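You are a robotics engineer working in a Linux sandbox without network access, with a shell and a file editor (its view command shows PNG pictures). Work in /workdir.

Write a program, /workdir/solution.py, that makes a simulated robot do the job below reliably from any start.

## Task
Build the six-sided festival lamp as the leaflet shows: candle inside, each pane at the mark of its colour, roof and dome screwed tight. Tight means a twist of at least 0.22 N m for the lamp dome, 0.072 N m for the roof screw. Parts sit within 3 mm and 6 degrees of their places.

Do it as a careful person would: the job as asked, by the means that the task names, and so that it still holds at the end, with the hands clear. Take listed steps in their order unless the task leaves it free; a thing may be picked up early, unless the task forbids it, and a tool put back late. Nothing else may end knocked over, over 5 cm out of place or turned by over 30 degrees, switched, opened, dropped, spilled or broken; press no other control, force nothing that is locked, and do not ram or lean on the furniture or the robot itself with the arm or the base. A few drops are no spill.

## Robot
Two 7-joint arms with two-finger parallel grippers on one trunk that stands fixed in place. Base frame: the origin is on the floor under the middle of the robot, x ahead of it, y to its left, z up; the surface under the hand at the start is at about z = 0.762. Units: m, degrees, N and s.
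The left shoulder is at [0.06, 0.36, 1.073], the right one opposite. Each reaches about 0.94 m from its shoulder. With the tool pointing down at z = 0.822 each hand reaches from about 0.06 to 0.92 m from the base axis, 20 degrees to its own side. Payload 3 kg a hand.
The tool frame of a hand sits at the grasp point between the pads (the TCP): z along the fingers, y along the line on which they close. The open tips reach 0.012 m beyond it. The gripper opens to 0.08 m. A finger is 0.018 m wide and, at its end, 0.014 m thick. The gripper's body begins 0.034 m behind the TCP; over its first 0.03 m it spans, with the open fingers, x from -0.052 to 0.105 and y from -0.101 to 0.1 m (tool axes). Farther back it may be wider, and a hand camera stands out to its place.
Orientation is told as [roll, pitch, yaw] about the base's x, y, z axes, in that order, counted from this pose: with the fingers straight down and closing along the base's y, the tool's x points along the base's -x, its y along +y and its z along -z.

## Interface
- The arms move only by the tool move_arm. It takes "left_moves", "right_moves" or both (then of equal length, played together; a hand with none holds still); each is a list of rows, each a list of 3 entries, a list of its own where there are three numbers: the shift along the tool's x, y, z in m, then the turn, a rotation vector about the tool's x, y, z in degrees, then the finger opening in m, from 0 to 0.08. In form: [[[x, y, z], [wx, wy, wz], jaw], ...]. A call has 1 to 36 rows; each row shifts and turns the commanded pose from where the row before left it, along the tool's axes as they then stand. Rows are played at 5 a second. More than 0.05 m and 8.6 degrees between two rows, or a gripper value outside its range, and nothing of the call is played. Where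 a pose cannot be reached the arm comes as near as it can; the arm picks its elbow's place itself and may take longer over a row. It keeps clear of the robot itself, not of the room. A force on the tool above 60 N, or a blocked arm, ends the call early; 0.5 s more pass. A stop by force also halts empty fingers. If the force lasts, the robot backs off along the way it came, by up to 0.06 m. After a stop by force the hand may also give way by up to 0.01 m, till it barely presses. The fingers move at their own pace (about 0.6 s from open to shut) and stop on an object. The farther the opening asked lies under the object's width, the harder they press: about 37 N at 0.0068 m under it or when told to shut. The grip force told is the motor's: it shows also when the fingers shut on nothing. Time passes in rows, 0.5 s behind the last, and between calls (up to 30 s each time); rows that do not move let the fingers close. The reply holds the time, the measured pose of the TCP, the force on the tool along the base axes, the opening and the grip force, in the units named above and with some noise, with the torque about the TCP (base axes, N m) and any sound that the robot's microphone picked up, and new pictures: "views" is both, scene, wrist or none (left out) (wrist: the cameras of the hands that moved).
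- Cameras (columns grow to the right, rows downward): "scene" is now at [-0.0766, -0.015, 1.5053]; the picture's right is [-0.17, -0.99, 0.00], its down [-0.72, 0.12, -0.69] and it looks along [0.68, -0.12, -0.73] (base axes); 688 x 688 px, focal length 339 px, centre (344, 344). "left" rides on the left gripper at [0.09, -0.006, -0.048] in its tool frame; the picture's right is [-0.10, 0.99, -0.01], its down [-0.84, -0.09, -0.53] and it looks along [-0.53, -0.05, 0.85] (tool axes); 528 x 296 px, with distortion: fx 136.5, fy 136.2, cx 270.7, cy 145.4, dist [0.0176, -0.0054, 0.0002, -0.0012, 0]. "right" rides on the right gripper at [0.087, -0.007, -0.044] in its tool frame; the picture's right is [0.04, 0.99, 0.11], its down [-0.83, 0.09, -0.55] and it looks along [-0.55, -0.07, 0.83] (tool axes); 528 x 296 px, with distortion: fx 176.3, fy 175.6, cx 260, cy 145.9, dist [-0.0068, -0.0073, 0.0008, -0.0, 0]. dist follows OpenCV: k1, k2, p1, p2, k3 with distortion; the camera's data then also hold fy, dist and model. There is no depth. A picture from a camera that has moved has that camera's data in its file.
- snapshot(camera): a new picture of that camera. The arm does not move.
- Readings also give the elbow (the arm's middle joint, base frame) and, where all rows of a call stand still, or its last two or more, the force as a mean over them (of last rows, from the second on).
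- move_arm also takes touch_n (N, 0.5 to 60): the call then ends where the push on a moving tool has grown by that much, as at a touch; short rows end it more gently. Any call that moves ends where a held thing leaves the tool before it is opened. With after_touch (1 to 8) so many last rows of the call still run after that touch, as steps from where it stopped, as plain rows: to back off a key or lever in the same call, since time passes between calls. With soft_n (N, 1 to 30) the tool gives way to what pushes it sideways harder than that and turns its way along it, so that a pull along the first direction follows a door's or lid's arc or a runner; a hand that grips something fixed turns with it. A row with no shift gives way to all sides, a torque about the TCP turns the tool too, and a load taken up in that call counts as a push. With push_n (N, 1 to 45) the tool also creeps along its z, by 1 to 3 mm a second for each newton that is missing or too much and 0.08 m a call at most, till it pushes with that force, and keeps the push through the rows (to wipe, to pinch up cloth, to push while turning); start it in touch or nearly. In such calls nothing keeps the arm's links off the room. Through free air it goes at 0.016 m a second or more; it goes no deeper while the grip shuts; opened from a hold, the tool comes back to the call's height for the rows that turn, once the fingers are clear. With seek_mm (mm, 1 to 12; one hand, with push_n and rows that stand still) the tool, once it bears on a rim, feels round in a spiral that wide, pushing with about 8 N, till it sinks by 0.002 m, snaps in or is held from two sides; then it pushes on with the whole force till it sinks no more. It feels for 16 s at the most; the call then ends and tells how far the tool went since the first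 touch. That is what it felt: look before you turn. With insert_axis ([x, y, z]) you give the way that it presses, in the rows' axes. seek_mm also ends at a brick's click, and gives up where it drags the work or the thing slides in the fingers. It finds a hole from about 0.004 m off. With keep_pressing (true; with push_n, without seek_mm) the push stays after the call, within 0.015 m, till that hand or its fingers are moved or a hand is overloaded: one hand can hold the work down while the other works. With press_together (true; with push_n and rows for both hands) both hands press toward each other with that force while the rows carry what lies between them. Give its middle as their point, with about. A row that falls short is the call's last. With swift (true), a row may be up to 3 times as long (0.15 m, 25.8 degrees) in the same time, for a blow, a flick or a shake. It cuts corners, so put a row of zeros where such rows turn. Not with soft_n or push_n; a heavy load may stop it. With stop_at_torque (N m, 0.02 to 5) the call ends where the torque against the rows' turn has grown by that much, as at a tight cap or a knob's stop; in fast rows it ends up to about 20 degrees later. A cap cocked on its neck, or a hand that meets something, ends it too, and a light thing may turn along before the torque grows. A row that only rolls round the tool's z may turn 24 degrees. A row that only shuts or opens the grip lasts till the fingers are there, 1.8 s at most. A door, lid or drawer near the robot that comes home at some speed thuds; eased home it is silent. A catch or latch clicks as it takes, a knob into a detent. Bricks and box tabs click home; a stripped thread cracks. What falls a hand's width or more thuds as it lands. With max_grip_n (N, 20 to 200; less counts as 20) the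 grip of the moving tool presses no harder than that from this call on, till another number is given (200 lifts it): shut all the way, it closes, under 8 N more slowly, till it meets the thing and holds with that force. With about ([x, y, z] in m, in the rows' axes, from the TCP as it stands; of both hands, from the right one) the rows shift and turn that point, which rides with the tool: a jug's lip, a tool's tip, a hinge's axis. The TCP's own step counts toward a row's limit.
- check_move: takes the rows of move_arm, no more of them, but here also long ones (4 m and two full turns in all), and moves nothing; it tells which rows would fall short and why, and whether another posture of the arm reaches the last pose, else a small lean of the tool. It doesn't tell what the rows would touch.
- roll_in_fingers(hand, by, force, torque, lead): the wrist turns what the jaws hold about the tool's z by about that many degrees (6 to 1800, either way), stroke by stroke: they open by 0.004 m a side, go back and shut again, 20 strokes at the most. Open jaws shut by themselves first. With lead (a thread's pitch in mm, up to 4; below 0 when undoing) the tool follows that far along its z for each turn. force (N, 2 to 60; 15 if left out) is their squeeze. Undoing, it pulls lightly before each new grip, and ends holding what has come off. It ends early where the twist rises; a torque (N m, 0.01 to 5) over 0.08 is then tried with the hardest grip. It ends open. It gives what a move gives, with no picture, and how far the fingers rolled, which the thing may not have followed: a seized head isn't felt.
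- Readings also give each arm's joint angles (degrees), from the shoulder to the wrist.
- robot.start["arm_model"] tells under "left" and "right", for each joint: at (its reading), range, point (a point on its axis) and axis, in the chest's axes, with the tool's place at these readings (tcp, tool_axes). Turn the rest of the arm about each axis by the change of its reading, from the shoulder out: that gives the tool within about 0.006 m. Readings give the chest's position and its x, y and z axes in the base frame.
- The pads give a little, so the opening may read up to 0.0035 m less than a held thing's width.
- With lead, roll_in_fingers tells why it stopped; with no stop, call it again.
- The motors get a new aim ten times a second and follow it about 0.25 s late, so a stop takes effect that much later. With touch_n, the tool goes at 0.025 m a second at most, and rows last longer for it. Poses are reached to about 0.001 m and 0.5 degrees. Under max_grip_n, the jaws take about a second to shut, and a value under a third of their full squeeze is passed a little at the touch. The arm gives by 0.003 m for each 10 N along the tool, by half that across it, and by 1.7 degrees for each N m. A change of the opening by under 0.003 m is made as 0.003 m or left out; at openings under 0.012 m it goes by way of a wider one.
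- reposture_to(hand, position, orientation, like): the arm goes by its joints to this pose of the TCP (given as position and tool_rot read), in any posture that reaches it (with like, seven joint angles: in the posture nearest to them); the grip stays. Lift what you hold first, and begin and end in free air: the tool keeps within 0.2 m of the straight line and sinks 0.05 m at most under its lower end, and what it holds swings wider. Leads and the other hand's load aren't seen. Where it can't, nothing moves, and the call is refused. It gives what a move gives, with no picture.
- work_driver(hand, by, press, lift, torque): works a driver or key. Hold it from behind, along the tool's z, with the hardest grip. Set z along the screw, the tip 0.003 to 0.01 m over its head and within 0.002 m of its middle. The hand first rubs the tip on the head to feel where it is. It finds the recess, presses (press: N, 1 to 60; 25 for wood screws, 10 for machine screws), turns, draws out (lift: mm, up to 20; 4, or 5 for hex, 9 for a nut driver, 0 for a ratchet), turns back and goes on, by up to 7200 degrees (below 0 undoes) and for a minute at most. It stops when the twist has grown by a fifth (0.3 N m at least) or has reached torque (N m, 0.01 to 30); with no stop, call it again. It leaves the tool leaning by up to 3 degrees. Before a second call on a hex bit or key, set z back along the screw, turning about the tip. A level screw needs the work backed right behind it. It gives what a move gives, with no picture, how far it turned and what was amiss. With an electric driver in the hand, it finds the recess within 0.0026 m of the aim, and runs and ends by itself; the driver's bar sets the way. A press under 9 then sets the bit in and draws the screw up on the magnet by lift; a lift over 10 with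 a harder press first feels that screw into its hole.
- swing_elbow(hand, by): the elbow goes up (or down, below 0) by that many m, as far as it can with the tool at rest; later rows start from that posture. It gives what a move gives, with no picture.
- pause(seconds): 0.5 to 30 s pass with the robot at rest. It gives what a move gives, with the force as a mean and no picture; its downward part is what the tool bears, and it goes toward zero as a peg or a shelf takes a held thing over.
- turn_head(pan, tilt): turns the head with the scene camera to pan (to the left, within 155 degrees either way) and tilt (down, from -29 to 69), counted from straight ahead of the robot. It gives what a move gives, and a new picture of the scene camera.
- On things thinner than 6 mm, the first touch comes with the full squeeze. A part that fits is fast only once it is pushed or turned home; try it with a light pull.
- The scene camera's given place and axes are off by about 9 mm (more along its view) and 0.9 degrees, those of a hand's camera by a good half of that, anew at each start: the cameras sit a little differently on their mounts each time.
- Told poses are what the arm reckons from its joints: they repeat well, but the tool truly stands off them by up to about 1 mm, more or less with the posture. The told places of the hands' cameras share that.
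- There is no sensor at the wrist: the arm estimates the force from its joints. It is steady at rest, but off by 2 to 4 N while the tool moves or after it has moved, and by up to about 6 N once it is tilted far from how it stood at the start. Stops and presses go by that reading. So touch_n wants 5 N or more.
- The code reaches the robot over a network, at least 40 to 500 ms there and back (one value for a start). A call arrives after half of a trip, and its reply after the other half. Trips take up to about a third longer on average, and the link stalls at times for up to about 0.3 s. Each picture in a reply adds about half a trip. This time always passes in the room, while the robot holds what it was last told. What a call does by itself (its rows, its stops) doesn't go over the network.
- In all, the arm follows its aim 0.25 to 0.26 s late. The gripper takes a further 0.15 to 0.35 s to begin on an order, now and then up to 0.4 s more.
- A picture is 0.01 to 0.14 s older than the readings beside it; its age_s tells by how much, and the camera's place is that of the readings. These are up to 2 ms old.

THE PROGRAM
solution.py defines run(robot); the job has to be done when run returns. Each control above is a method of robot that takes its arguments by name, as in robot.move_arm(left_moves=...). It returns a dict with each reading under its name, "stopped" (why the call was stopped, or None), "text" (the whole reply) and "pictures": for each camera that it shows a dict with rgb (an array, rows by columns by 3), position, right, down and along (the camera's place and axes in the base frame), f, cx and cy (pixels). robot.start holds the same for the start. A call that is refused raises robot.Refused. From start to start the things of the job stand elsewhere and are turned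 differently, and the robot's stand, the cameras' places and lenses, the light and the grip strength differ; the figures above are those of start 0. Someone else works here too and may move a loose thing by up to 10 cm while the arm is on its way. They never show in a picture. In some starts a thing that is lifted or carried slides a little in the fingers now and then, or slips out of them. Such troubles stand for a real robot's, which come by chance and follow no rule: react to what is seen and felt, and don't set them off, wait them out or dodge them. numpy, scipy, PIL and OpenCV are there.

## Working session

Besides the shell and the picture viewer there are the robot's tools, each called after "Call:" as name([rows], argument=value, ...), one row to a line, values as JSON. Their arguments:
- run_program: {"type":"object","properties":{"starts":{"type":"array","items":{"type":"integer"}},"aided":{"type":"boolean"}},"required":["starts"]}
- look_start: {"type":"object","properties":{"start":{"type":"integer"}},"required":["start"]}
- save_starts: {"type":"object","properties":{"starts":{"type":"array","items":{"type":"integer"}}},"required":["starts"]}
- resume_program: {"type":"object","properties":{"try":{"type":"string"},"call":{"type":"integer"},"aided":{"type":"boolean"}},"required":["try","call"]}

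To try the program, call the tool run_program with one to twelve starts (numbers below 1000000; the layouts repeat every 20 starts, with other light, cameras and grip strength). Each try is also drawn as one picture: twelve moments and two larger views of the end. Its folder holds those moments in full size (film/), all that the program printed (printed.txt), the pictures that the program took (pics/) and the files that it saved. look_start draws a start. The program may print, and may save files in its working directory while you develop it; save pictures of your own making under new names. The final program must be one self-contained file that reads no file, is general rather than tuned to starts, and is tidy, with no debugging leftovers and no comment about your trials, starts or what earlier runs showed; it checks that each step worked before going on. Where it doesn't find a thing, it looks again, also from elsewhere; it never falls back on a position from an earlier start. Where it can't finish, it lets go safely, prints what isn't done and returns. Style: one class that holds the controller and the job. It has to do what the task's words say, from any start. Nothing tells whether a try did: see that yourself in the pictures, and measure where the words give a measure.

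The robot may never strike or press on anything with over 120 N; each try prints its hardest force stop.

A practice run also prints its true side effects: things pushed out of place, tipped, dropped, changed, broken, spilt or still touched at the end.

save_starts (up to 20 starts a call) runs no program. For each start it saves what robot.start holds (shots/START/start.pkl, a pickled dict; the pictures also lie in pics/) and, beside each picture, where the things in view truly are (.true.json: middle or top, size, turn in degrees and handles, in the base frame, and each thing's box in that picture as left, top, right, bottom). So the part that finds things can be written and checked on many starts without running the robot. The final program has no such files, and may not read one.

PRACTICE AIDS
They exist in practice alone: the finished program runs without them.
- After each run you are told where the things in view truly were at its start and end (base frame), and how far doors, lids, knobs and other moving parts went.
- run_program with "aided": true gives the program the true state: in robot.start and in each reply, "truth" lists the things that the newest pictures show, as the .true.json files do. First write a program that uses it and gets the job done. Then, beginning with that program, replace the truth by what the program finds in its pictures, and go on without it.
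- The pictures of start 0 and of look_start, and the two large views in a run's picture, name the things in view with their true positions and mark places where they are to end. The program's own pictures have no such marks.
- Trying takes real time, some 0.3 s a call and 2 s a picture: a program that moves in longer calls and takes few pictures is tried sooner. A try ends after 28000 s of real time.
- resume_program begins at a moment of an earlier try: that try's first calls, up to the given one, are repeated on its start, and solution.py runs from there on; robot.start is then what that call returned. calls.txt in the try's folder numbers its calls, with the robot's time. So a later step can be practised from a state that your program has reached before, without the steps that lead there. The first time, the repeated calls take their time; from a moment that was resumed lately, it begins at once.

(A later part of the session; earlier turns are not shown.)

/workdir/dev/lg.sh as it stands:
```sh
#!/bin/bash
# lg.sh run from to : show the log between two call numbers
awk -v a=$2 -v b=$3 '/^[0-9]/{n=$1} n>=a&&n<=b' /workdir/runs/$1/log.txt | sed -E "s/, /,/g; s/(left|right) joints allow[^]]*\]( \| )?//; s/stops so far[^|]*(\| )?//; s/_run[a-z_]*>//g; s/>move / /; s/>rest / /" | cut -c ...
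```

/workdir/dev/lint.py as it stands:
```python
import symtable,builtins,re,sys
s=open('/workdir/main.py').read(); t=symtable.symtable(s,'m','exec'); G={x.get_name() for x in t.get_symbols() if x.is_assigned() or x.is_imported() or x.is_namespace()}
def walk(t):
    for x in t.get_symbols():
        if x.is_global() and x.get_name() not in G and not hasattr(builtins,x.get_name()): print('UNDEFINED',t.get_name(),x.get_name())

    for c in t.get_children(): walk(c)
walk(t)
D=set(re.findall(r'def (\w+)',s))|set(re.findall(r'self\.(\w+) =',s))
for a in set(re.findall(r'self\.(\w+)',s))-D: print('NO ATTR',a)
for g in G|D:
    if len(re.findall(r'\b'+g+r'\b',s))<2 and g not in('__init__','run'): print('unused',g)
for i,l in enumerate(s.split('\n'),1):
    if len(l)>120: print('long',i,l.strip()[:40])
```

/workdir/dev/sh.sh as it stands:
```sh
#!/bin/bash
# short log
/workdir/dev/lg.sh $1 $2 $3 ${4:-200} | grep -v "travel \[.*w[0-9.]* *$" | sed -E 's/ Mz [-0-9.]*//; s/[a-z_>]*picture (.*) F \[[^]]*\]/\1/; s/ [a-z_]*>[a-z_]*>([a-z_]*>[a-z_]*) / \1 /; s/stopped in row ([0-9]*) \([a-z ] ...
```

Call:
resume_program(try="057_start121", call=218)

```text
start 121: the program ran to its end; ended at 594 s after 98 calls; force stops 0; side effects: none; picture: runs/063_start121/film.png
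truly, at the start (base frame, m): blue mosaic pane middle [0.727, 0.237, 0.798], turned 178.0 degrees; yellow mosaic pane middle [0.52, 0.126, 0.798], turned 78.0 degrees; red mosaic pane middle [0.643, 0.123, 0.798], turned -3.0 degrees; blue mosaic pane middle [0.726, 0.117, 0.798], turned 146.0 degrees; yellow mosaic pane middle [0.561, 0.238, 0.798], turned 162.0 degrees; red mosaic pane middle [0.637, 0.238, 0.798], turned -91.0 degrees; battery candle middle [0.589, -0.2, 0.794], turned 171.0 degrees; lamp roof middle [0.56, -0.351, 0.764], turned -39.0 degrees; roof screw middle [0.508, -0.18, 0.761], turned -91.0 degrees; roof screw middle [0.508, -0.21, 0.761], turned -91.0 degrees; lamp dome middle [0.73, -0.244, 0.781], turned -8.0 degrees; electric cross screwdriver middle [0.715, -0.388, 0.905], turned -91.0 degrees; way bar (green end pushed in: it drives in; red: o middle [0.71, -0.388, 0.854], slid to 0.005 (shut -0.005, open 0.005); electric cross screwdriver shaft middle [0.715, -0.388, 0.801], turned to -0.0 degrees (shut 0.0, open 360.0); tool block middle [0.716, -0.387, 0.781], turned -91.0 degrees; lamp frame middle [0.654, -0.052, 0.807], turned -91.0 degrees
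truly, at the end (base frame, m): blue mosaic pane middle [0.712, -0.052, 0.814], turned -91.0 degrees; yellow mosaic pane middle [0.626, -0.102, 0.814], turned 149.0 degrees; red mosaic pane middle [0.683, -0.102, 0.814], turned 30.0 degrees; blue mosaic pane middle [0.598, -0.052, 0.814], turned 89.0 degrees; yellow mosaic pane middle [0.683, -0.003, 0.814], turned 149.0 degrees; red mosaic pane middle [0.627, -0.001, 0.814], turned -151.0 degrees; battery candle middle [0.655, -0.053, 0.81], turned 175.0 degrees; lamp roof middle [0.56, -0.351, 0.764], turned -39.0 degrees; lamp dome middle [0.73, -0.244, 0.781], turned -8.0 degrees; electric cross screwdriver middle [0.715, -0.389, 0.905], turned -91.0 degrees
truly, parts that move: way bar (green end pushed in: it drives in; red: o slides from -5 (shut) to 5 (open) mm: 5 at the start, 5 to 5 on the way, 5 at the end; electric cross screwdriver shaft turns from 0 (shut) to 360 (open) degrees: -0 at the start, -0 to -0 on the way, -0 at the end
[233] Trouble with pane 6: the fingers missed the blue pane
[248] Trouble with pane 6: the fingers missed the blue pane
[263] Trouble with pane 6: the fingers missed the blue pane
[316] The lamp is built.
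[316] sim 594s real 193s
```

```bash
cd /workdir && cat mk.sh && wc -l src/*.py && ls runs | tail -20
```

```text
#!/bin/bash
# mk.sh [final] | [resume-state-file|-] [stop-after|None] [drop steps e.g. 2,3,]
cd /workdir; cat src/*.py > main.py
if [ "$1" = final ]; then cp main.py solution.py; else cat main.py dev/hook.py > solution.py
[ -n "$1" ] && [ "$1" != - ] && echo "RESUME = '$1'" >> solution.py
[ -n "$2" ] && echo "STOP_AFTER = $2" >> solution.py; [ -n "$3" ] && echo "DROPS = ($3)" >> solution.py; fi
python dev/lint.py; python -c "import solution" && echo built
  117 src/10_head.py
   91 src/20_models.py
  200 src/30_see.py
  135 src/35_find.py
  159 src/50_move.py
  186 src/60_look.py
  174 src/70_handle.py
  234 src/80_job.py
 1296 total
055_start96
056_start96
057_start121
057_start122
057_start123
057_start125
057_start126
057_start129
057_start130
057_start134
057_start135
057_start136
057_start138
057_start139
058_start125
059_start125
060_start125
061_start125
062_start125
063_start121
```

```bash
cd /workdir && cat src/70_handle.py
```

```text
    # ------------------------------------------------------------ taking and putting

    def approach(self, hand, target, options, height, without=(), bias=0.0):
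        """Hovers over the best of some tool poses, given in a target's axes, and measures target and load there.

        Returns the number of that pose, once the target is seen where it was taken to be.
        """
        for _ in range(4):
            before = target.pose
            best = self.choose(hand, before @ options, [target, *without], bias)
            place = before @ options[best]
            if self.room(hand, place[None], [target, *without])[0] < target.least_room:
                raise RuntimeError(f"there is no room for the {hand} hand at the {target.name}")
            hover = pose(z=height) @ place if self.held(hand) else place @ pose(z=-height)
            views = [self.picture_beside(hand, hover)]
            self.travel(hand, hover)
            views.append(self.picture(hand))
            for part in self.held(hand):
                self.gauge(part, views)
            self.track(target, views)
            if abs(carry(target.pose - before, target.shape.corners)).max() < 8:
                return best
        raise RuntimeError(f"the {target.name} doesn't stay where it was seen")

    def take(self, hand, part, options, height, width, bias, play=2.5):
        """Shuts the fingers on a part, in the best of some tool poses in its axes. Low down it creeps."""
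        best = self.approach(hand, part, np.array(options), height, self.under(part), bias)
        grasp, opening = part.pose @ options[best], self.openings[hand]
        self.settle(hand, grasp @ pose(z=6 - height))
        low = grasp[2, 3] < carry(part.pose, part.shape.corners)[:, 2].min() + 34
        if self.move(hand, *[grasp @ pose(z=-0.7 * gap) for gap in range(12 * low, -1, -1)], stride=3, touch_n=6):
            self.lift(hand, 0.7)
        short = -(inv(grasp) @ self.tool(hand))[2, 3]
        if short < 8:
            self.grip(hand, 0, max_grip_n=part.force)
        if abs(self.jaw(hand) - width) > play:
            self.misses.append(grasp)
            self.grip(hand, opening)
            self.move(hand, grasp @ pose(z=-height), stride=10)
            raise RuntimeError(f"the fingers missed the {part.name}")
        part.spot, part.pose, part.hand = part.pose, pose(z=short) @ inv(options[best]), hand

    def take_by_top(self, hand, part):
        self.openings[hand] = part.opening
        grasps = list(product(part.grasps, part.shifts))
        self.take(hand, part, [pose(z=part.height, yaw=yaw) @ pose(shift) @ DOWN for yaw, shift in grasps],
                  part.shape.top + 24 - part.height, part.width, [-abs(shift) / 20 for _, shift in grasps])

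    def take_fallen(self, hand, part):
        """Takes a lying part across its width. Its foot is taken to be the end nearer to where it stood."""
        width = np.ptp(part.shape.corners[:, 0]) - 0.7
        self.openings[hand] = width + 11
        self.take(hand, part, part.holds, 45, width,
                  [-apart(part.pose @ hold @ pose(50), part.spot) / 400 for hold in part.holds])

    def lay_free(self, hand, screw):
        """Pinches a lying screw any way that there is room for, and lays it down where the roof stood."""
        self.openings[hand] = 21
        middle = pose(*carry(screw.pose, (0, 0, 8)))
        lying, grasps = inv(middle) @ screw.pose, list(product(screw.grasps, screw.shifts))
        self.take(hand, screw, [inv(lying) @ pose(z=6.5, yaw=yaw) @ pose(shift) @ DOWN for yaw, shift in grasps],
                  40, 9, [-abs(shift) / 20 for _, shift in grasps], play=6)
        screw.source = self.tool(hand)
        self.lift(hand, 40, stride=12)
        places = np.array([pose(*self.roof.spot[:2, 3], self.board[2, 3] + 3, yaw) @ lying for yaw in screw.grasps])
        tools = places @ inv(screw.pose)
        best = self.choose(hand, tools, bias=self.merits(hand, places @ screw.holds, enough=3))
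        self.travel(hand, pose(z=30) @ tools[best])
        self.lift(hand, -30, stride=0.7, touch_n=5)
        self.let_go(screw)
        screw.spot, screw.pose = screw.pose, None

    def hand_over(self, part):
        """The left hand offers a part that it holds across, and the right hand takes it by its top."""
        if part.pose[0, 2] > 0:
            part.pose = part.pose @ pose(z=part.shape.top, pitch=180)
        self.travel("left", pose(430, 60, self.board[2, 3] + 250, roll=45) @ inv(part.pose))
        self.gauge(part, [self.picture("left")])
        spot, held = part.spot, part.pose
        part.pose, part.hand = self.where(part), None
        try:
            self.take_by_top("right", part)
        finally:
            part.spot = spot
            if not part.hand:
                part.pose, part.hand = held, "left"
        self.grip("left", 80)
        self.move("left", self.tool("left") @ pose(z=-80), stride=20)
        self.park("left")

    def pick(self, hand, part):
        """Takes a part and lifts it, unless a hand has it already. A long one taken across ends in the right hand."""
        self.locate(hand, part)
        long = part.shape.top > 60
        if not part.hand:
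            fallen = self.lies(part) or self.cramped(hand, part)
            hand = "left" if fallen and long else hand
            self.make_way(hand)
            (self.take_fallen if fallen else self.take_by_top)(hand, part)
            part.source = self.tool(hand)
            self.lift(hand, 75, stride=12)
        if self.lies(part) and long:
            self.hand_over(part)

    @staticmethod
    def lies(part):
        """Whether a part lies on its side, on the board or in the fingers."""
        return abs(part.pose[2, 2]) < 0.72

    def cramped(self, hand, part):
        """Whether a part lies where there is no room to take it across, or leans with no room at its top."""
        if part.hand or not part.holds or lean(part.pose) < 12:
            return False
        grasps = part.holds if self.lies(part) else [pose(z=part.height, yaw=yaw) @ DOWN for yaw in part.grasps]
        return self.room(hand, part.pose @ grasps, [part, *self.stands, *self.under(part)]).max() < 0.8

    def under(self, part):
        """The holder, if a part stands in it."""
        if part.pose is None or self.holder.pose is None:
            return []
        return [self.holder] * bool(self.off_holder(part, part.pose) < 0)

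    def aim(self, part, target, seats, height):
        """Brings a held part over one of its possible seats, given in a target's axes. Returns that seat."""
        self.locate(OTHER[part.hand], target)
        self.make_way(part.hand)
        seats = np.array(seats)
        return seats[self.approach(part.hand, target, seats @ inv(part.pose), height, self.built())]

    def bring(self, part, place):
        self.settle(part.hand, place @ inv(part.pose), part.pose[:3, 3])

    def lower(self, part, goal, gap, step, tolerance=2.5):
        """Lowers a held part into its place; where it lands on a rim, it tries a step or two to each side."""
        rings = [lathe((step * ring, 0), sides=max(1, 6 * ring)) for ring in range(3)]
        for x, y, _ in np.vstack(rings):
            self.bring(part, pose(x, y, gap) @ goal)
            self.lift(part.hand, -gap - 4, stride=1.5, touch_n=6)
            above = (self.where(part) - goal)[2, 3]
            if above < tolerance:
                return
            gap = above + 2.5
            self.lift(part.hand, 2.5)
        raise RuntimeError(f"the {part.name} doesn't go into its place")

    def let_go(self, part, seat=None):
        """Opens the fingers and draws them up and off a part. With a seat, the part now belongs to the lamp."""
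        hand = part.hand
        part.pose, part.hand, part.seat = self.where(part), None, seat
        self.grip(hand, max(part.opening, self.jaw(hand) + 7))
        self.lift(hand, part.shape.top + 30 - part.height, stride=15)

    def seated(self, part, views):
        """Whether pictures show a part in its seat."""
        part.pose = self.frame.pose @ part.seat
        score, place = self.rate(part, views, part.pose, (1, 1, 1, 0.5, 0.5, 1))
        return score > 0.33 and abs(carry(place - part.pose, part.shape.core)).max() < 3

    def confirm(self, hand, part):
        """Makes sure that a part that was let go stands in its seat. One that clings to a pad is held again."""
        if not (self.seated(part, [self.picture_beside(hand, self.tool(hand))])
                or self.seated(part, self.look_at_lamp(hand))):
            part.spot, part.pose, part.seat = part.pose, None, None
            self.grip(hand, 0)
            if self.jaw(hand) > 1.5:
                part.pose, part.hand = inv(pose(z=part.height) @ DOWN), hand
            raise RuntimeError(f"the {part.name} isn't in its seat")

    def put_back(self, part):
        """Sets a held part down where it was taken."""
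        self.travel(part.hand, pose(z=120) @ part.source)
        self.move(part.hand, part.source, stride=2, touch_n=6)
        self.let_go(part)
```

```bash
cd /workdir && cat src/80_job.py src/20_models.py
```

```text
    # ------------------------------------------------------------ the job

    def fit_candle(self):
        self.pick("right", self.candle)
        seat = self.aim(self.candle, self.frame, [pose(z=BASE_TOP, yaw=yaw) for yaw in range(0, 360, 30)], 122)
        goal = self.frame.pose @ seat
        self.bring(self.candle, pose(z=115) @ goal)
        self.lower(self.candle, goal, 14, 1.3)
        self.let_go(self.candle, seat)
        self.confirm("right", self.candle)

    def plan_pane(self):
        """The next side, the pane of its colour for it and the hand, so that no arm has to stretch.

        The sides go in the leaflet's order, but a fallen pane waits while there is no room to take it.
        """
        def strain(pane, side, hand):
            ends = pose(z=130) @ self.where(pane), self.board @ SIDES[side] @ pose(SLOT_RADIUS, z=235)
            return (max(EASY_STRETCH, *(self.stretch(hand, pose(*end[:3, 3]) @ DOWN) for end in ends))
                    - EASY_STRETCH + 2 - SIDE[hand]) ** 3

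        panes = [pane for pane in self.panes if pane.seat is None]
        for pane in panes:
            self.locate("left", pane)
        free = [pane for pane in panes if not self.cramped("left", pane)]
        panes = [pane for pane in panes if pane.hand] or free or panes
        tone = next(pane.tone for side in self.empty for pane in panes if pane.tone == self.marks[side])
        sides = [side for side in self.empty if self.marks[side] == tone]
        pane = min(permutations(pane for pane in panes if pane.tone == tone),
                   key=lambda order: sum(min(strain(*pair, hand) for hand in SIDE) for pair in zip(order, sides)))[0]
        return sides[0], pane, min(SIDE, key=lambda hand: strain(pane, sides[0], hand))

    def fit_pane(self):
        side, pane, hand = self.plan_pane()
        self.pick(hand, pane)
        hand = pane.hand
        seats = [SIDES[side] @ pose(SLOT_RADIUS, 0, BASE_TOP, yaw) for yaw in (90, 270)]
        seat = self.aim(pane, self.frame, seats, 120)
        try:
            self.thread(pane, seat @ pose(*next(pane.nudges)))
        except RuntimeError:
            self.lift(hand, self.frame.pose[2, 3] + 230 - self.tool(hand)[2, 3], stride=8)
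            raise
        self.let_go(pane, seat)
        self.confirm(hand, pane)
        self.empty.remove(side)

    def thread(self, pane, seat):
        """Slides a pane down its grooves: tilted, a corner first against a post without insert, then upright."""
        hand, mouth = pane.hand, self.frame.pose @ seat @ pose(z=POST_TOP - BASE_TOP)
        way = min((way for way in (1, -1) if abs(carry(seat, (25 * way, 0, 0))[1]) < 50),
                  key=lambda way: self.stretch(hand, mouth @ pose(30 * way) @ inv(pane.pose)))
        corner = np.array([25.5 * way, 0, 0])

        def leaning(offset, depth, tilt):
            return mouth @ pose(offset * way, 0, -depth) @ turn((0, tilt * way, 0), corner) @ inv(pane.pose)

        def reached(depth):
            x, _, z = carry(inv(mouth) @ self.where(pane), corner) - corner
            if -z < depth:
                raise RuntimeError(f"the {pane.name} catches {-z:.0f} mm down its grooves")
            return x * way

        self.settle(hand, leaning(-5.5, -5, 7), carry(pane.pose, corner))
        self.move(hand, leaning(-5.5, 3, 7), stride=3, touch_n=6)
        reached(1.3)
        self.move(hand, leaning(1.5, 3, 7), stride=1, touch_n=6)
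        self.lift(hand, -5.5, stride=1, touch_n=8)
        offset = reached(6)
        self.move(hand, *[leaning(offset, 8.5, tilt) for tilt in (5, 3, 1, 0)], touch_n=8)
        for push in (0.5, 1.2, 1.9, 2.6):
            if not self.move(hand, *[leaning(offset + push, depth, 0) for depth in (9.5, 20)], stride=2, touch_n=8):
                break
        offset = reached(18) - 0.3
        self.move(hand, leaning(offset, 98, 0), stride=5, touch_n=10)
        reached(95)
        self.move(hand, leaning(offset, 111, 0), stride=2, touch_n=8)
        reached(POST_TOP - BASE_TOP - 2.5)

    def inspect(self):
        """Looks at all that is in the frame, before the roof hides it."""
        views = self.look_at_lamp("right")
        for part in self.built():
            if not self.seated(part, views):
                raise RuntimeError(f"the {part.name} isn't in its seat")

    def fit_roof(self):
        self.pick("right", self.roof)
        seat = self.aim(self.roof, self.frame, [pose(z=ROOF_SEAT, yaw=yaw) for yaw in (0, 180)], 30)
        self.lower(self.roof, self.frame.pose @ seat, 11, 1.0)
        self.let_go(self.roof, seat)
        self.confirm("right", self.roof)

    def stand_screw(self, hand, screw):
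        """Stands a screw in a free hole of the roof, unless it is there already, and returns that seat.

        One that lay on its side goes in from the front right.
        """
        free = [post @ pose(z=POST_TOP - 1) for post in SCREW_POSTS
                if all(apart(post, part.seat) > 1 for part in self.built())]
        for seat in free:
            if norm(carry(self.frame.pose @ seat - screw.pose, (0, 0, SCREW.top))) < 3:
                return seat
        if self.cramped(hand, screw):
            self.lay_free(hand, screw)
        self.pick(hand, screw)
        seat, yaws = (free[-1], (140, 150, 165, 180)) if self.lies(screw) else (free[0], range(0, 360, 30))
        hole = self.aim(screw, self.roof, [inv(self.roof.seat) @ seat @ pose(yaw=yaw) for yaw in yaws], 22)
        self.lower(screw, self.roof.pose @ hole, 9, 1.0)
        self.let_go(screw)
        return seat

    def start_screw(self, screw):
        """Gives a screw its first turn with the fingers, and tries it with a light pull."""
        hand = "right"
        for each in self.screws:
            self.locate(hand, each)
        seat = self.stand_screw(hand, screw)
        goal = self.frame.pose @ seat
        grasp = pose(*carry(goal, (0, 0, 21)), 45) @ DOWN
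        self.openings[hand] = screw.opening
        self.travel(hand, pose(z=24) @ grasp)
        self.settle(hand, grasp)
        self.call("roll_in_fingers", hand=hand, by=360, force=15, lead=0.8)
        self.grip(hand, 0, max_grip_n=screw.force)
        screw.pose, screw.hand = inv(grasp) @ goal, hand
        if not self.lift(hand, 3, stride=0.5, touch_n=4):
            self.lift(hand, 20, stride=5)
            raise RuntimeError("the screw's thread didn't take")
        self.let_go(screw, seat)

    def drive_screw(self, screw):
        hand = "right"
        self.pick(hand, self.driver)
        head = inv(self.roof.seat) @ screw.seat @ pose(z=13)
        seat = self.aim(self.driver, self.roof, [head @ pose(yaw=yaw) for yaw in range(0, 360, 30)], 16)
        self.bring(self.driver, self.roof.pose @ seat @ pose(z=5))
        stopped = self.call("work_driver", hand=hand, by=7200, press=24, lift=4)
        tip = (inv(self.frame.pose) @ self.where(self.driver))[2, 3]
        self.lift(hand, 25, stride=4)
        if "twist" not in (stopped or "") or tip > 128.5:
            raise RuntimeError("the screw isn't tight yet")

    def return_driver(self):
        if not self.driver.hand:
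            self.pick("right", self.driver)
        seat = self.aim(self.driver, self.block, [pose(z=6, yaw=heading(inv(self.block.pose) @ self.driver.spot))], 80)
        goal = self.block.pose @ seat
        self.lower(self.driver, goal, 70, 2.0, 4)
        self.let_go(self.driver)

    def fit_dome(self):
        self.pick("right", self.dome)
        seat = self.aim(self.dome, self.roof, [pose(z=14, yaw=yaw) for yaw in range(0, 360, 30)], 38)
        self.lower(self.dome, self.roof.pose @ seat, 26, 1.2)

    def twist_dome(self):
        """Twists the dome on degree by degree, pressing so that the lamp stays put. Returns the twist that it bore."""
        def torque():
            return self.reply["right_ft_torque"][2]

        self.rest("right", 3)
        free = torque()
        self.grip("right", 0, max_grip_n=200)
        self.rest("right", 8, push_n=25)
        for _ in range(30):
            self.call("move_arm", right_moves=[[[0, 0, 0], [0, 0, step], 0] for step in (1, 0, 0, 0, 0, 0)], push_n=25)
            if torque() - free > 0.45:
                break
        borne = torque()
        self.grip("right", self.dome.opening)
        return borne - torque()

    def tighten_dome(self):
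        """Rolls the dome down its thread, then twists it tight."""
        hand, dome = "right", self.dome
        self.openings[hand] = dome.opening
        if not dome.hand:
            self.travel(hand, pose(*carry(dome.pose, (0, 0, dome.height + 40)), 45) @ DOWN)
            self.lift(hand, -40, stride=3, touch_n=6)
        dome.pose, dome.hand = self.roof.pose @ pose(z=10), None
        stops = (self.call("roll_in_fingers", hand=hand, by=1080, force=20, lead=1.25, torque=0.15) for _ in range(4))
        tight = "twist" in next(filter(None, stops), "") and any(self.twist_dome() > 0.36 for _ in range(3))
        self.lift(hand, 50, stride=15)
        if not tight:
            raise RuntimeError("the dome isn't tight yet")

    def check_dome(self):
        """Looks whether the dome has come all the way down on the roof."""
        views = self.look_around("right", self.dome.pose[:3, 3], 200)
        self.track(self.roof, views)
        score, place = max((self.rate(self.dome, views, self.roof.pose @ pose(z=11, yaw=yaw), (1, 1, 2, 1, 1, 8))
                            for yaw in (0, 10, 20)), key=itemgetter(0))
        if score < 0.3 or (inv(self.roof.pose) @ place)[2, 3] > 12.5 or lean(place) > 4:
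            raise RuntimeError("the dome doesn't sit on the roof")

    def withdraw(self, hand):
        """Puts back what a hand still holds, and takes it clear."""
        for part in self.held(hand):
            self.put_back(part)
        self.park(hand)

    def steps(self):
        return [("finding the parts", self.survey), ("the candle", self.fit_candle),
                *[(f"pane {number + 1}", self.fit_pane) for number in range(6)],
                ("checking the frame", self.inspect), ("the roof", self.fit_roof),
                *[(f"{verb} screw {number}", step, screw)
                  for verb, step in (("starting", self.start_screw), ("tightening", self.drive_screw))
                  for number, screw in enumerate(self.screws, 1)],
                ("putting the screwdriver back", self.return_driver),
                ("the dome", self.fit_dome), ("tightening the dome", self.tighten_dome),
                ("checking the dome", self.check_dome)]

    def attempt(self, name, step, *arguments):
        for _ in range(8):
            try:
                step(*arguments)
                return True
            except (RuntimeError, self.robot.Refused) as trouble:
                print(f"Trouble with {name}: {trouble}")
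        return False

    def build(self):
        steps = self.steps()
        while steps and self.attempt(*steps[0]):
            steps.pop(0)
        for hand in ("right", "left"):
            self.attempt(f"clearing the {hand} hand", self.withdraw, hand)
        print("Not done: " + ", ".join(step[0] for step in steps) if steps else "The lamp is built.")


def run(robot):
    LampBuilder(robot).build()
def toppled(model, roll, pitch=0):
    """The pose of a model that has fallen over by an angle and lies with its middle over the origin."""
    corners = carry(pose(pitch=pitch, roll=roll), model.corners)
    return pose(*-corners.mean(0)[:2], -corners[:, 2].min(), pitch=pitch, roll=roll)


# ---------------------------------------------------------------- the kit and the hand

DOWN = pose(pitch=180)
SIDE, OTHER = {"left": 1, "right": -1}, {"left": "right", "right": "left"}
# The left shoulder; the sixth joint's place beside and behind the TCP; the middle of the seventh joint's range.
SHOULDER, WRIST_ASIDE, WRIST_BEHIND, WRIST_MIDDLE = np.array([60, 360, 1073]), 88, 207, -45
LEAST_STRETCH, EASY_STRETCH, FULL_STRETCH = 190, 660, 708
PARKED_JOINTS = [-30, 10, 0, 92, 0, 78, -50]
PALM = box((-52, 105), (-101, 101), [-34])
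POST_TOP, POST_CIRCLE, BASE_TOP, SLOT_RADIUS, ROOF_SEAT = 122.0, 66.0, 16.0, 57.16, 116.0
POSTS = [pose(yaw=angle) @ pose(POST_CIRCLE) for angle in range(30, 360, 60)]
SCREW_POSTS = [pose(y=POST_CIRCLE), pose(y=-POST_CIRCLE)]
SIDES = [pose(yaw=angle) for angle in range(0, 360, 60)]
# The leaflet's order of the sides: front, back, front right, back left, front left, back right.
PANE_ORDER = (3, 0, 4, 1, 2, 5)
# Shifts along and across a slot, tried in turn while a pane catches.
NUDGES = (0, 0), (0, 0), (2, 0), (-2, 0), (0, 1.3), (0, -1.3)

FRAME = shape(
    [lathe((87, 0.3), (87, 15.6), sides=6, start=30)],
    marks=[carry(side, patch((63.4, 75), (-17.1, 17.1), 16.6)) for side in SIDES] + [lathe((22.2, 22.7))]
    + [carry(post, lathe((7.1, POST_TOP), sides=16)) for post in POSTS]
    + [carry(post, lathe((2.4, POST_TOP), sides=16)) for post in SCREW_POSTS],
    plain=[carry(post, lathe((7, BASE_TOP), (7, POST_TOP), sides=12)) for post in POSTS]
    + [carry(side, box((53.5, 61), (21 * way, 33 * way), (BASE_TOP, POST_TOP))) for side in SIDES for way in (1, -1)],
    core=np.vstack([carry(post, box([0], [0], (50, 95))) for post in POSTS]))
PANE = shape([box((-25.1, 25.1), (-2, 2), (0.4, 103.9))], spacing=4, core=box((-19, 0, 19), [0], (24, 42, 70, 96)))
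CANDLE = shape([lathe((18.7, 0), (19, 77.5))], plain=[lathe((3, 78), (4, 86), (1, 96), sides=8)])
ROOF = shape([lathe((79.3, 0), (79.3, 10), sides=6, start=30), lathe((8, 10), (8, 27), sides=16),
              lathe((3.7, 27), (3.7, 37), sides=12)],
             marks=[carry(post, lathe((3, 10), sides=16)) for post in SCREW_POSTS])
DOME = shape([lathe((40.7, 0), (43.7, 8), (43.6, 16), (39.5, 24), (30.4, 32), (10, 44), sides=12),
              lathe((12.8, 49.5), (12.8, 61.4), (1, 70.6), sides=16)])
SCREW = shape([lathe((4.4, 9), (4.4, 11.7), (3.4, 13.1), sides=16), lathe((2.55, 0.9), (2.55, 9), sides=12)],
              spacing=1.5)
ROUNDING = lathe((1, -3.9), (2.8, -2.8), (3.9, -1), (3.9, 1), (2.8, 2.8), (1, 3.9), sides=12, start=15)
DRIVER = shape(
    [(box((-16.5, 16.5), (-16.5, 16.5), (116.2, 215.4))[:, None] + ROUNDING).reshape(-1, 3),
     lathe((3.3, 12), (3.3, 86), sides=12)],
    marks=[carry(pose(yaw=yaw, roll=90), patch((-12.8, 12.8), (126, 190), 21.4)) for yaw in (0, 180)]
    + [carry(pose(yaw=yaw), patch((1.3, 5.2), (-1.3, 1.3), 220.3)) for yaw in range(0, 360, 90)],
    plain=[lathe((7, 86), (13.5, 98), (13.5, 114), sides=12), box((-32, 32), (-4, 4), (98, 107))])
HOLDER = shape([box((-14, 14), (-31.2, 31.2), (0, 17.8))])
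STAND = shape([box((-7.5, 7.5), (8.4 * way, 29.5 * way), (0, 14.5)) for way in (1, -1)], spacing=3,
              core=box((-3, 3), (-23, -15, 15, 23), [10]))
BLOCK = shape([box((-35, 35), (-52.5, 52.5), (0, 70))], marks=[lathe((5.4, 70), sides=16)])
FINGER = shape([box((-9.5, 9.5), (2, 8.95), (-5.4, 8.95))], spacing=2,
               plain=[box((-11, 11), (0, 2.5), (-8, 10)), box((-9, 9), (9.1, 14), (-4, 9)),
                      np.r_[box((-9, 9), (9.1, 14), [-4]), box((-9, 9), (17, 26), (-22, -34))]])

# Bounds on hue, saturation and brightness (as a share of the picture's median).
TONES = {"red": ((-25, 0.33, 0.2), (16, 1, 9)), "yellow": ((32, 0.42, 0.3), (62, 1, 9)),
         "blue": ((195, 0.12, 0.2), (270, 1, 9)), "green": ((105, 0.33, 0.15), (160, 1, 9)),
         "brass": ((32, 0.3, 0.5), (58, 0.68, 9)), "wood": ((20, 0.15, 0.3), (44, 0.56, 9)),
         "pale": ((-60, 0, 0.5), (300, 0.33, 9)), "russet": ((0, 0.12, 0.1), (28, 0.6, 9)),
         "dark": ((-60, 0, 0), (300, 1, 0.7))}
CAMERA_SLACK = (5, 5, 5, 0.5, 0.5, 0.5)
BUILT_SLACK = (0.5, 0.5, 0.3, 0.02, 0.02, 0.3)

# In the axes of the frame on its board: the board, the height of the small stands on it, and the leaflet's easel.
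BOARD_MIDDLE, BOARD_HALF, BOARD_THICKNESS, STAND_TOP = (-20, 0), (160, 400), 10, 18
LEAFLET = carry(pose(170, pitch=19), box([0], range(-320, 321, 20), range(0, 301, 20)))


def across(place, tilt=0):
    """The tool pose that pinches a lying part at a place on its axis, with the camera toward the place's -z."""
    return place @ pose(roll=-90) @ pose(yaw=-90) @ DOWN @ pose(pitch=tilt) @ pose(z=-8)


def thing(name, model, tone, **traits):
    """A part of the kit. Its pose is in the base frame, or in the tool's while a hand holds it."""
    usual = dict(
        pose=None, hand=None, spot=None, source=None, seat=None,
        # How it is looked for: grid step, turns and heights tried, turns that look nearly alike, slack of the fit,
        # least score, viewing distance.
        grid=5, turns=[0], levels=[0], guises=[], slack=(8, 8, 0.7, 0.03, 0.03, 8), least=0.45, distance=340,
        # How it is taken: height of the TCP on it, turns and shifts of the tool, opening, width, grip force,
        # how far the hand draws back to see past it, and the least room in which the hand feels its way to it.
        height=0, grasps=range(0, 360, 15), shifts=[0], opening=0, width=0, force=40, bulk=0, least_room=-3.5,
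        # The angles by which it may have toppled, and the slack of the fit and the tool poses that take it then.
        falls=[], fallen_slack=(6, 6, 4, 8, 8, 10), holds=[])
    return SimpleNamespace(name=name, shape=model, tone=tone, **{**usual, **traits})
```

```bash
cd /workdir && dev/sh.sh 063_start121 218 316 | grep -v "^[0-9]* t[0-9]* [rl] \[" | cut -c1-220 | head -70
```

```text
    search blue pane  True [1.03,0.9] [767.9,244.7,748.4,90.1,0.2,0.3] 
227 t429 l take>settle [767.9,203.3,795.3] [-0.3,0.2,-90.0] F [-0.6,0.3,-0.2] w60.0  
228 t430 l take>settle [769.1,202.2,795.6] [-0.3,0.2,-90.0] F [-0.9,0.4,-0.4] w60.0  
229 t430 l take>settle [767.9,202.4,795.5] [-0.3,0.2,-90.0] F [-0.6,0.2,-0.6] w60.0  
230 t433 l take_fallen>take [768.0,202.8,773.9] [-0.1,0.2,-89.6] F [-2.0,-0.1,0.0] w60.0  r10 TOUCH
231 t434 l lift>lift [768.0,202.9,774.0] [0.0,0.2,-89.6] F [-1.3,0.1,-0.4] w60.0  
232 t434 l take>grip [768.0,202.8,774.0] [0.0,0.2,-89.6] F [-1.3,0.3,-0.4] w60.0  
233 t436 l take_fallen>take [768.7,202.5,801.5] [0.0,0.2,-89.6] F [-0.9,0.1,-1.7] w60.0  
!!! Trouble with pane 6: the fingers missed the blue pane
    search blue pane  True [1.06,0.93] [767.6,244.9,748.4,90.2,-0.4,0.6] 
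241 t453 l take>settle [767.3,221.9,795.5] [0.2,0.2,-89.3] F [0.4,-0.3,-0.6] w60.0  
242 t454 l take>settle [767.5,223.3,795.3] [0.2,0.2,-89.3] F [0.3,-0.5,-0.6] w60.0  
243 t455 l take>settle [767.3,221.8,795.7] [0.2,0.2,-89.3] F [0.3,-0.7,-0.9] w60.0  
244 t456 l take>settle [767.3,222.9,795.4] [0.2,0.2,-89.3] F [0.2,-0.9,-1.0] w60.0  
245 t458 l take_fallen>take [768.0,222.9,774.4] [0.6,0.2,-89.3] F [0.2,-0.4,-0.6] w60.0  r10 TOUCH
246 t459 l lift>lift [768.1,222.9,774.5] [0.7,0.2,-89.3] F [0.5,-0.6,-1.2] w60.0  
247 t460 l take>grip [768.1,222.9,774.5] [0.7,0.2,-89.3] F [0.3,-0.6,-1.1] w60.0  
248 t461 l take_fallen>take [767.7,222.7,801.8] [0.4,0.2,-89.7] F [0.0,0.0,-1.9] w60.0  
!!! Trouble with pane 6: the fingers missed the blue pane
    search blue pane  True [1.01,0.88] [767.6,244.9,748.2,90.2,-0.2,0.5] 
256 t479 l take>settle [768.1,242.7,794.3] [0.5,-13.0,-89.7] F [-1.4,2.4,0.1] w60.0  
257 t480 l take>settle [766.7,244.0,793.4] [0.5,-13.0,-89.6] F [-1.2,1.9,-0.1] w60.0  
258 t481 l take>settle [768.0,243.3,793.8] [0.5,-13.0,-89.6] F [-1.3,2.2,-0.3] w60.0  
259 t481 l take>settle [767.9,243.3,793.7] [0.5,-13.0,-89.6] F [-1.3,2.2,-0.3] w60.0  
260 t484 l take_fallen>take [766.8,237.8,772.5] [-0.1,-13.0,-89.5] F [-2.2,1.5,-0.1] w60.0  r11 TOUCH
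261 t485 l lift>lift [767.0,237.8,772.5] [0.0,-13.0,-89.5] F [-1.8,1.2,-0.3] w60.0  
262 t486 l take>grip [767.0,237.8,772.5] [0.0,-13.0,-89.5] F [-1.8,1.2,-0.3] w60.0  
263 t487 l take_fallen>take [767.0,244.5,800.1] [0.0,-12.5,-89.5] F [-1.7,0.2,-2.2] w60.0  
!!! Trouble with pane 6: the fingers missed the blue pane
    search blue pane  True [1.04,0.8] [767.6,244.4,748.6,90.3,-0.5,0.3] 
271 t506 l take>settle [767.8,182.3,795.0] [0.8,13.2,-89.3] F [0.9,0.6,-0.6] w60.0  
272 t507 l take>settle [767.7,181.1,793.7] [0.7,13.2,-89.4] F [0.7,0.8,-0.9] w60.0  
273 t512 l take_fallen>take [768.0,190.8,759.9] [0.2,13.2,-89.8] F [0.9,1.5,-0.5] w60.0  r23 TOUCH
274 t513 l lift>lift [768.0,190.8,759.9] [0.3,13.2,-89.9] F [0.4,1.6,-0.7] w60.0  
275 t514 l take>grip [767.9,190.7,759.9] [0.3,13.2,-89.9] F [1.1,1.1,-1.4] w49.2  
276 t516 l lift>lift [768.6,190.3,835.6] [0.3,13.1,-89.8] F [1.2,-0.3,-2.1] w49.2  
    search blue pane HELD True [0.7] [49.5,-0.2,24.1,-103.2,-0.1,89.8] 
    search blue pane  True [0.89,-0.98] [429.8,57.3,994.5,44.8,0.1,-0.1] 
284 t532 r take>settle [429.9,-29.0,1081.3] [44.9,0.3,-0.1] F [-1.9,-1.1,-3.6] w21.9  
285 t533 r take>settle [429.8,-28.9,1081.1] [44.9,0.3,-0.1] F [-2.0,-1.0,-3.6] w21.9  
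286 t536 r take_by_top>take [429.5,-8.6,1060.8] [44.9,-0.2,-0.1] F [-2.5,0.1,-3.0] w21.9  
287 t538 r take>grip [429.5,-8.7,1060.9] [44.8,-0.1,-0.2] F [-2.4,0.1,-2.8] w3.9  
288 t539 l hand_over>grip [429.5,28.6,1041.0] [0.1,-31.9,-90.0] F [-2.1,0.5,-0.6] w80.1  
289 t540 l fit_pane>pick>hand_over [429.7,71.3,1108.8] [0.1,-32.0,-90.0] F [-1.4,0.3,-0.4] w80.1  
    search blue pane HELD True [0.91] [0.8,0.2,93.7,-179.9,-0.5,-179.8] 
    search frame  True [0.88,0.76] [654.7,-50.8,746.0,-0.0,-0.1,-0.6] 
296 t554 r fit_pane>thread>settle [711.4,-57.9,968.9] [-0.3,-7.4,89.7] F [0.0,-1.7,0.4] w3.9  
297 t555 r fit_pane>thread>settle [712.2,-56.8,969.2] [-0.3,-7.3,89.7] F [0.1,-1.2,-0.4] w3.9  
298 t556 r fit_pane>thread>settle [711.0,-56.8,969.0] [-0.3,-7.3,89.7] F [0.4,-1.2,-0.2] w3.9  
299 t557 r fit_pane>thread [711.3,-57.9,961.7] [-0.3,-7.3,89.7] F [0.3,0.1,-0.6] w3.9  
300 t559 r fit_pane>thread [711.3,-64.0,961.9] [-0.3,-7.8,89.7] F [0.4,-0.1,-1.9] w3.9  
301 t561 r lift>lift [711.2,-63.5,956.1] [-0.3,-7.8,89.7] F [0.2,0.3,-0.9] w3.9  
302 t562 r fit_pane>thread [711.7,-51.1,953.4] [-0.1,-0.2,89.5] F [0.3,-0.9,-1.3] w3.9  
303 t564 r fit_pane>thread [711.6,-52.9,941.9] [-0.1,-0.8,89.5] F [0.3,-0.9,-0.8] w3.9  
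304 t568 r fit_pane>thread [711.6,-51.4,863.6] [-0.1,-0.2,89.5] F [-0.4,-0.1,0.2] w3.9  
305 t570 r fit_pane>thread [711.7,-51.8,855.9] [-0.5,-0.7,89.5] F [-0.8,-0.1,0.2] w3.9  r7 TOUCH
306 t572 r fit_pane>let_go>grip [711.7,-51.8,855.9] [-0.5,-0.7,89.4] F [0.1,0.2,-0.3] w21.9  
307 t573 r lift>lift [711.7,-52.2,895.1] [-0.5,-0.7,89.4] F [1.4,-1.2,0.0] w21.9  
=== 8 checking the frame (call 309)
    search frame  True [0.87,0.75] [654.7,-50.8,746.2,-0.0,-0.1,-0.6] 
!!! The lamp is built.
!!! sim 594s real 193s
```

```bash
cd /workdir; cat dev/hook.py; cat dev/sh.sh; grep -h "work_driver\|drive_screw" runs/057_start135/printed.txt | cut -c1-330 | head -20
```

```text
# ======== DEV HOOK (not part of the final program)
import pickle as _pk, sys as _sys, time as _time, traceback as _tb
RESUME = None
STOP_AFTER = None
DROPS = ()
def _six(T): return np.r_[T[:3,3],Rotation.from_matrix(T[:3,:3]).as_euler('xyz',degrees=True)].round(1).tolist()
class _Spy:
    def __init__(s, robot): s.r=robot; s.start=robot.start; s.Refused=robot.Refused; s.n=0; s.log=open('log.txt','w'); s.rec=[]; s.keep('start',{},robot.start); s.truth=robot.start.get('truth')
    def say(s,*a): print(*a,file=s.log,flush=True)
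    def keep(s,name,kw,rep):
        r=dict(rep); r['pictures']={c:{k:v for k,v in p.items() if k!='rgb'} for c,p in (rep.get('pictures') or {}).items()}; s.rec.append((name,kw,r))
    def __getattr__(s,name):
        f=getattr(s.r,name)
        def g(**kw):
            s.n+=1; st=[x.name for x in _tb.extract_stack()[:-1] if x.name not in('call','w','run','build','attempt','<module>','<listcomp>','step','_run_code','_run_module_as_main','move','rest')][-4:]
            try: rep=f(**kw)
            except s.Refused as e: s.say(s.n,name,'REFUSED',e); s.rec.append((name,kw,None)); raise
            s.keep(name,kw,rep); s.truth=rep.get('truth') or s.truth
            if name=='check_move':
                if 'short' in rep['text']: s.say(s.n,'check',rep['text'][:150])
                return rep
            h=kw.get('hand') or ('left' if 'left_moves' in kw else 'right')
            x=' | '.join(x for x in rep['text'].split('\n') if not x.startswith(('t:','left_','right_','chest','head','pictures','truth','left joints','right joints','stops so'))).replace("the force on the tool changed by as much as was asked; the commanded pose now lies on the row's line, as far along as the tool got",'TOUCH')
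            s.say(s.n,f"t{rep['t']:.0f}",h[0],'>'.join(st),(np.array(rep[h+'_position'])*1000).round(1).tolist(),rep[h+'_tool_rot'],'F',rep[h+'_contact_force'],'Mz',rep[h+'_ft_torque'][2],f"w{rep[h+'_grip_width']*1000:.1f}",'PIC' if rep.get('pictures') else '',x[:330])
            return rep
        return g
def run(robot):
    spy=_Spy(robot); b=LampBuilder(spy); t0=_time.time(); sc=[]
    def true(p):
        key={'screw':'roof screw','roof':'lamp roof','screwdriver':'electric cross screwdriver'}.get(p.name,p.name.replace(' pane',' mosaic pane'))
        T=[t for t in spy.truth or [] if t['name'].endswith(key) and 'foot_top_z' in t]
        if not T or p.pose is None: return ''
        W=b.where(p); z=p.shape.corners[:,2].max()/2 if p.name!='screwdriver' else 153; c=carry(W,(0,0,z)); t=min(T,key=lambda t:norm(np.array(t['centre'])*1000-c))
        return f"err {(c-np.array(t['centre'])*1000).round(1).tolist()} yaw {(heading(W)-t['yaw']+45)%90-45:.1f} lean {lean(W):.1f}/{t['tilt']}"
    def wrap(name):
        f=getattr(b,name)
        def w(p,*a,**k):
            r=f(p,*a,**k); spy.say('    search',p.name,'HELD' if p.hand else '',r,[round(float(x[0]),2) for x in a],_six(p.pose) if p.pose is not None else None,true(p)); return r
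        setattr(b,name,w)
    wrap('accept')
    steps=b.steps(); att=b.attempt; first=0
    if RESUME:
        S=_pk.load(open(RESUME,'rb')); first=S.pop('_k'); spy.n=S.pop('_n')
        for p,q in zip(b.parts,S.pop('_parts')): p.__dict__.update(q)
        b.__dict__.update(S)
    names=[s[0] for s in steps]; b.steps=lambda: steps[first:STOP_AFTER]
    def attempt(name,*a):
        if name in names:
            k=spy.k=names.index(name); S={x:getattr(b,x) for x in b.__dict__ if x in('cameras','openings','board','marks','empty')}
            _pk.dump({**S,'_k':k,'_n':spy.n,'_parts':[{x:getattr(p,x) for x in('pose','hand','spot','seat','source')} for p in b.parts]},open(f'state{k}.pkl','wb'))
            spy.say(f'=== {k} {name} (call {spy.n})')
        r=att(name,*a)
        for x in('votes','checked'):
            if hasattr(b,x): spy.say('   ',x,np.array(getattr(b,x)).tolist()); delattr(b,x)
        if name==names[0]: spy.say('   ',b.marks,[(h,b.cameras[h].error.round(1).tolist(),b.cameras[h].white.round(2).tolist()) for h in SIDE])
        return r
    b.attempt=attempt; spy.k=first
    lift0=b.lift; dropped=set()
    def lift(h,height,**kw):
        k=spy.k
        if height==75 and k in DROPS and k not in dropped and not b.lies(b.held(h)[0]):
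            dropped.add(k); rng=np.random.default_rng(); p=b.held(h)[0]; lift0(h,30,**kw)
            if p.name=='screw': b.move(h,pose(rng.uniform(8,40),rng.uniform(-20,20),25)@b.tool(h)@pose(yaw=rng.uniform(-30,60))@pose(pitch=rng.choice([-25,25])))
            else: b.move(h,b.tool(h)@pose(0,0,-5,roll=rng.choice([-1,1])*(rng.uniform(1.5,3) if p.name!='candle' else 32)))
            b.openings[h]=p.opening; b.rest(h,2); lift0(h,25,**kw); b.openings[h]=0; b.rest(h,6)
        return lift0(h,height,**kw)
    b.lift=lift
    import builtins
    globals()['print']=lambda *a,**k: builtins.print(*a,**k) if k else (builtins.print(f'[{spy.n}]',*a),spy.say('!!!',*a))
    try: globals()['experiment'](b,spy) if 'experiment' in globals() else b.build()
    except Exception: print(_tb.format_exc()[-900:])
    finally:
        _pk.dump(spy.rec,open('rec.pkl','wb')); print(f"sim {b.reply['t']:.0f}s real {_time.time()-t0:.0f}s")
#!/bin/bash
# short log
/workdir/dev/lg.sh $1 $2 $3 ${4:-200} | grep -v "travel \[.*w[0-9.]* *$" | sed -E 's/ Mz [-0-9.]*//; s/[a-z_>]*picture (.*) F \[[^]]*\]/\1/; s/ [a-z_]*>[a-z_]*>([a-z_]*>[a-z_]*) / \1 /; s/stopped in row ([0-9]*) \([a-z ]*\):/r\1/' | awk '!/ check /|| c++<3'
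```

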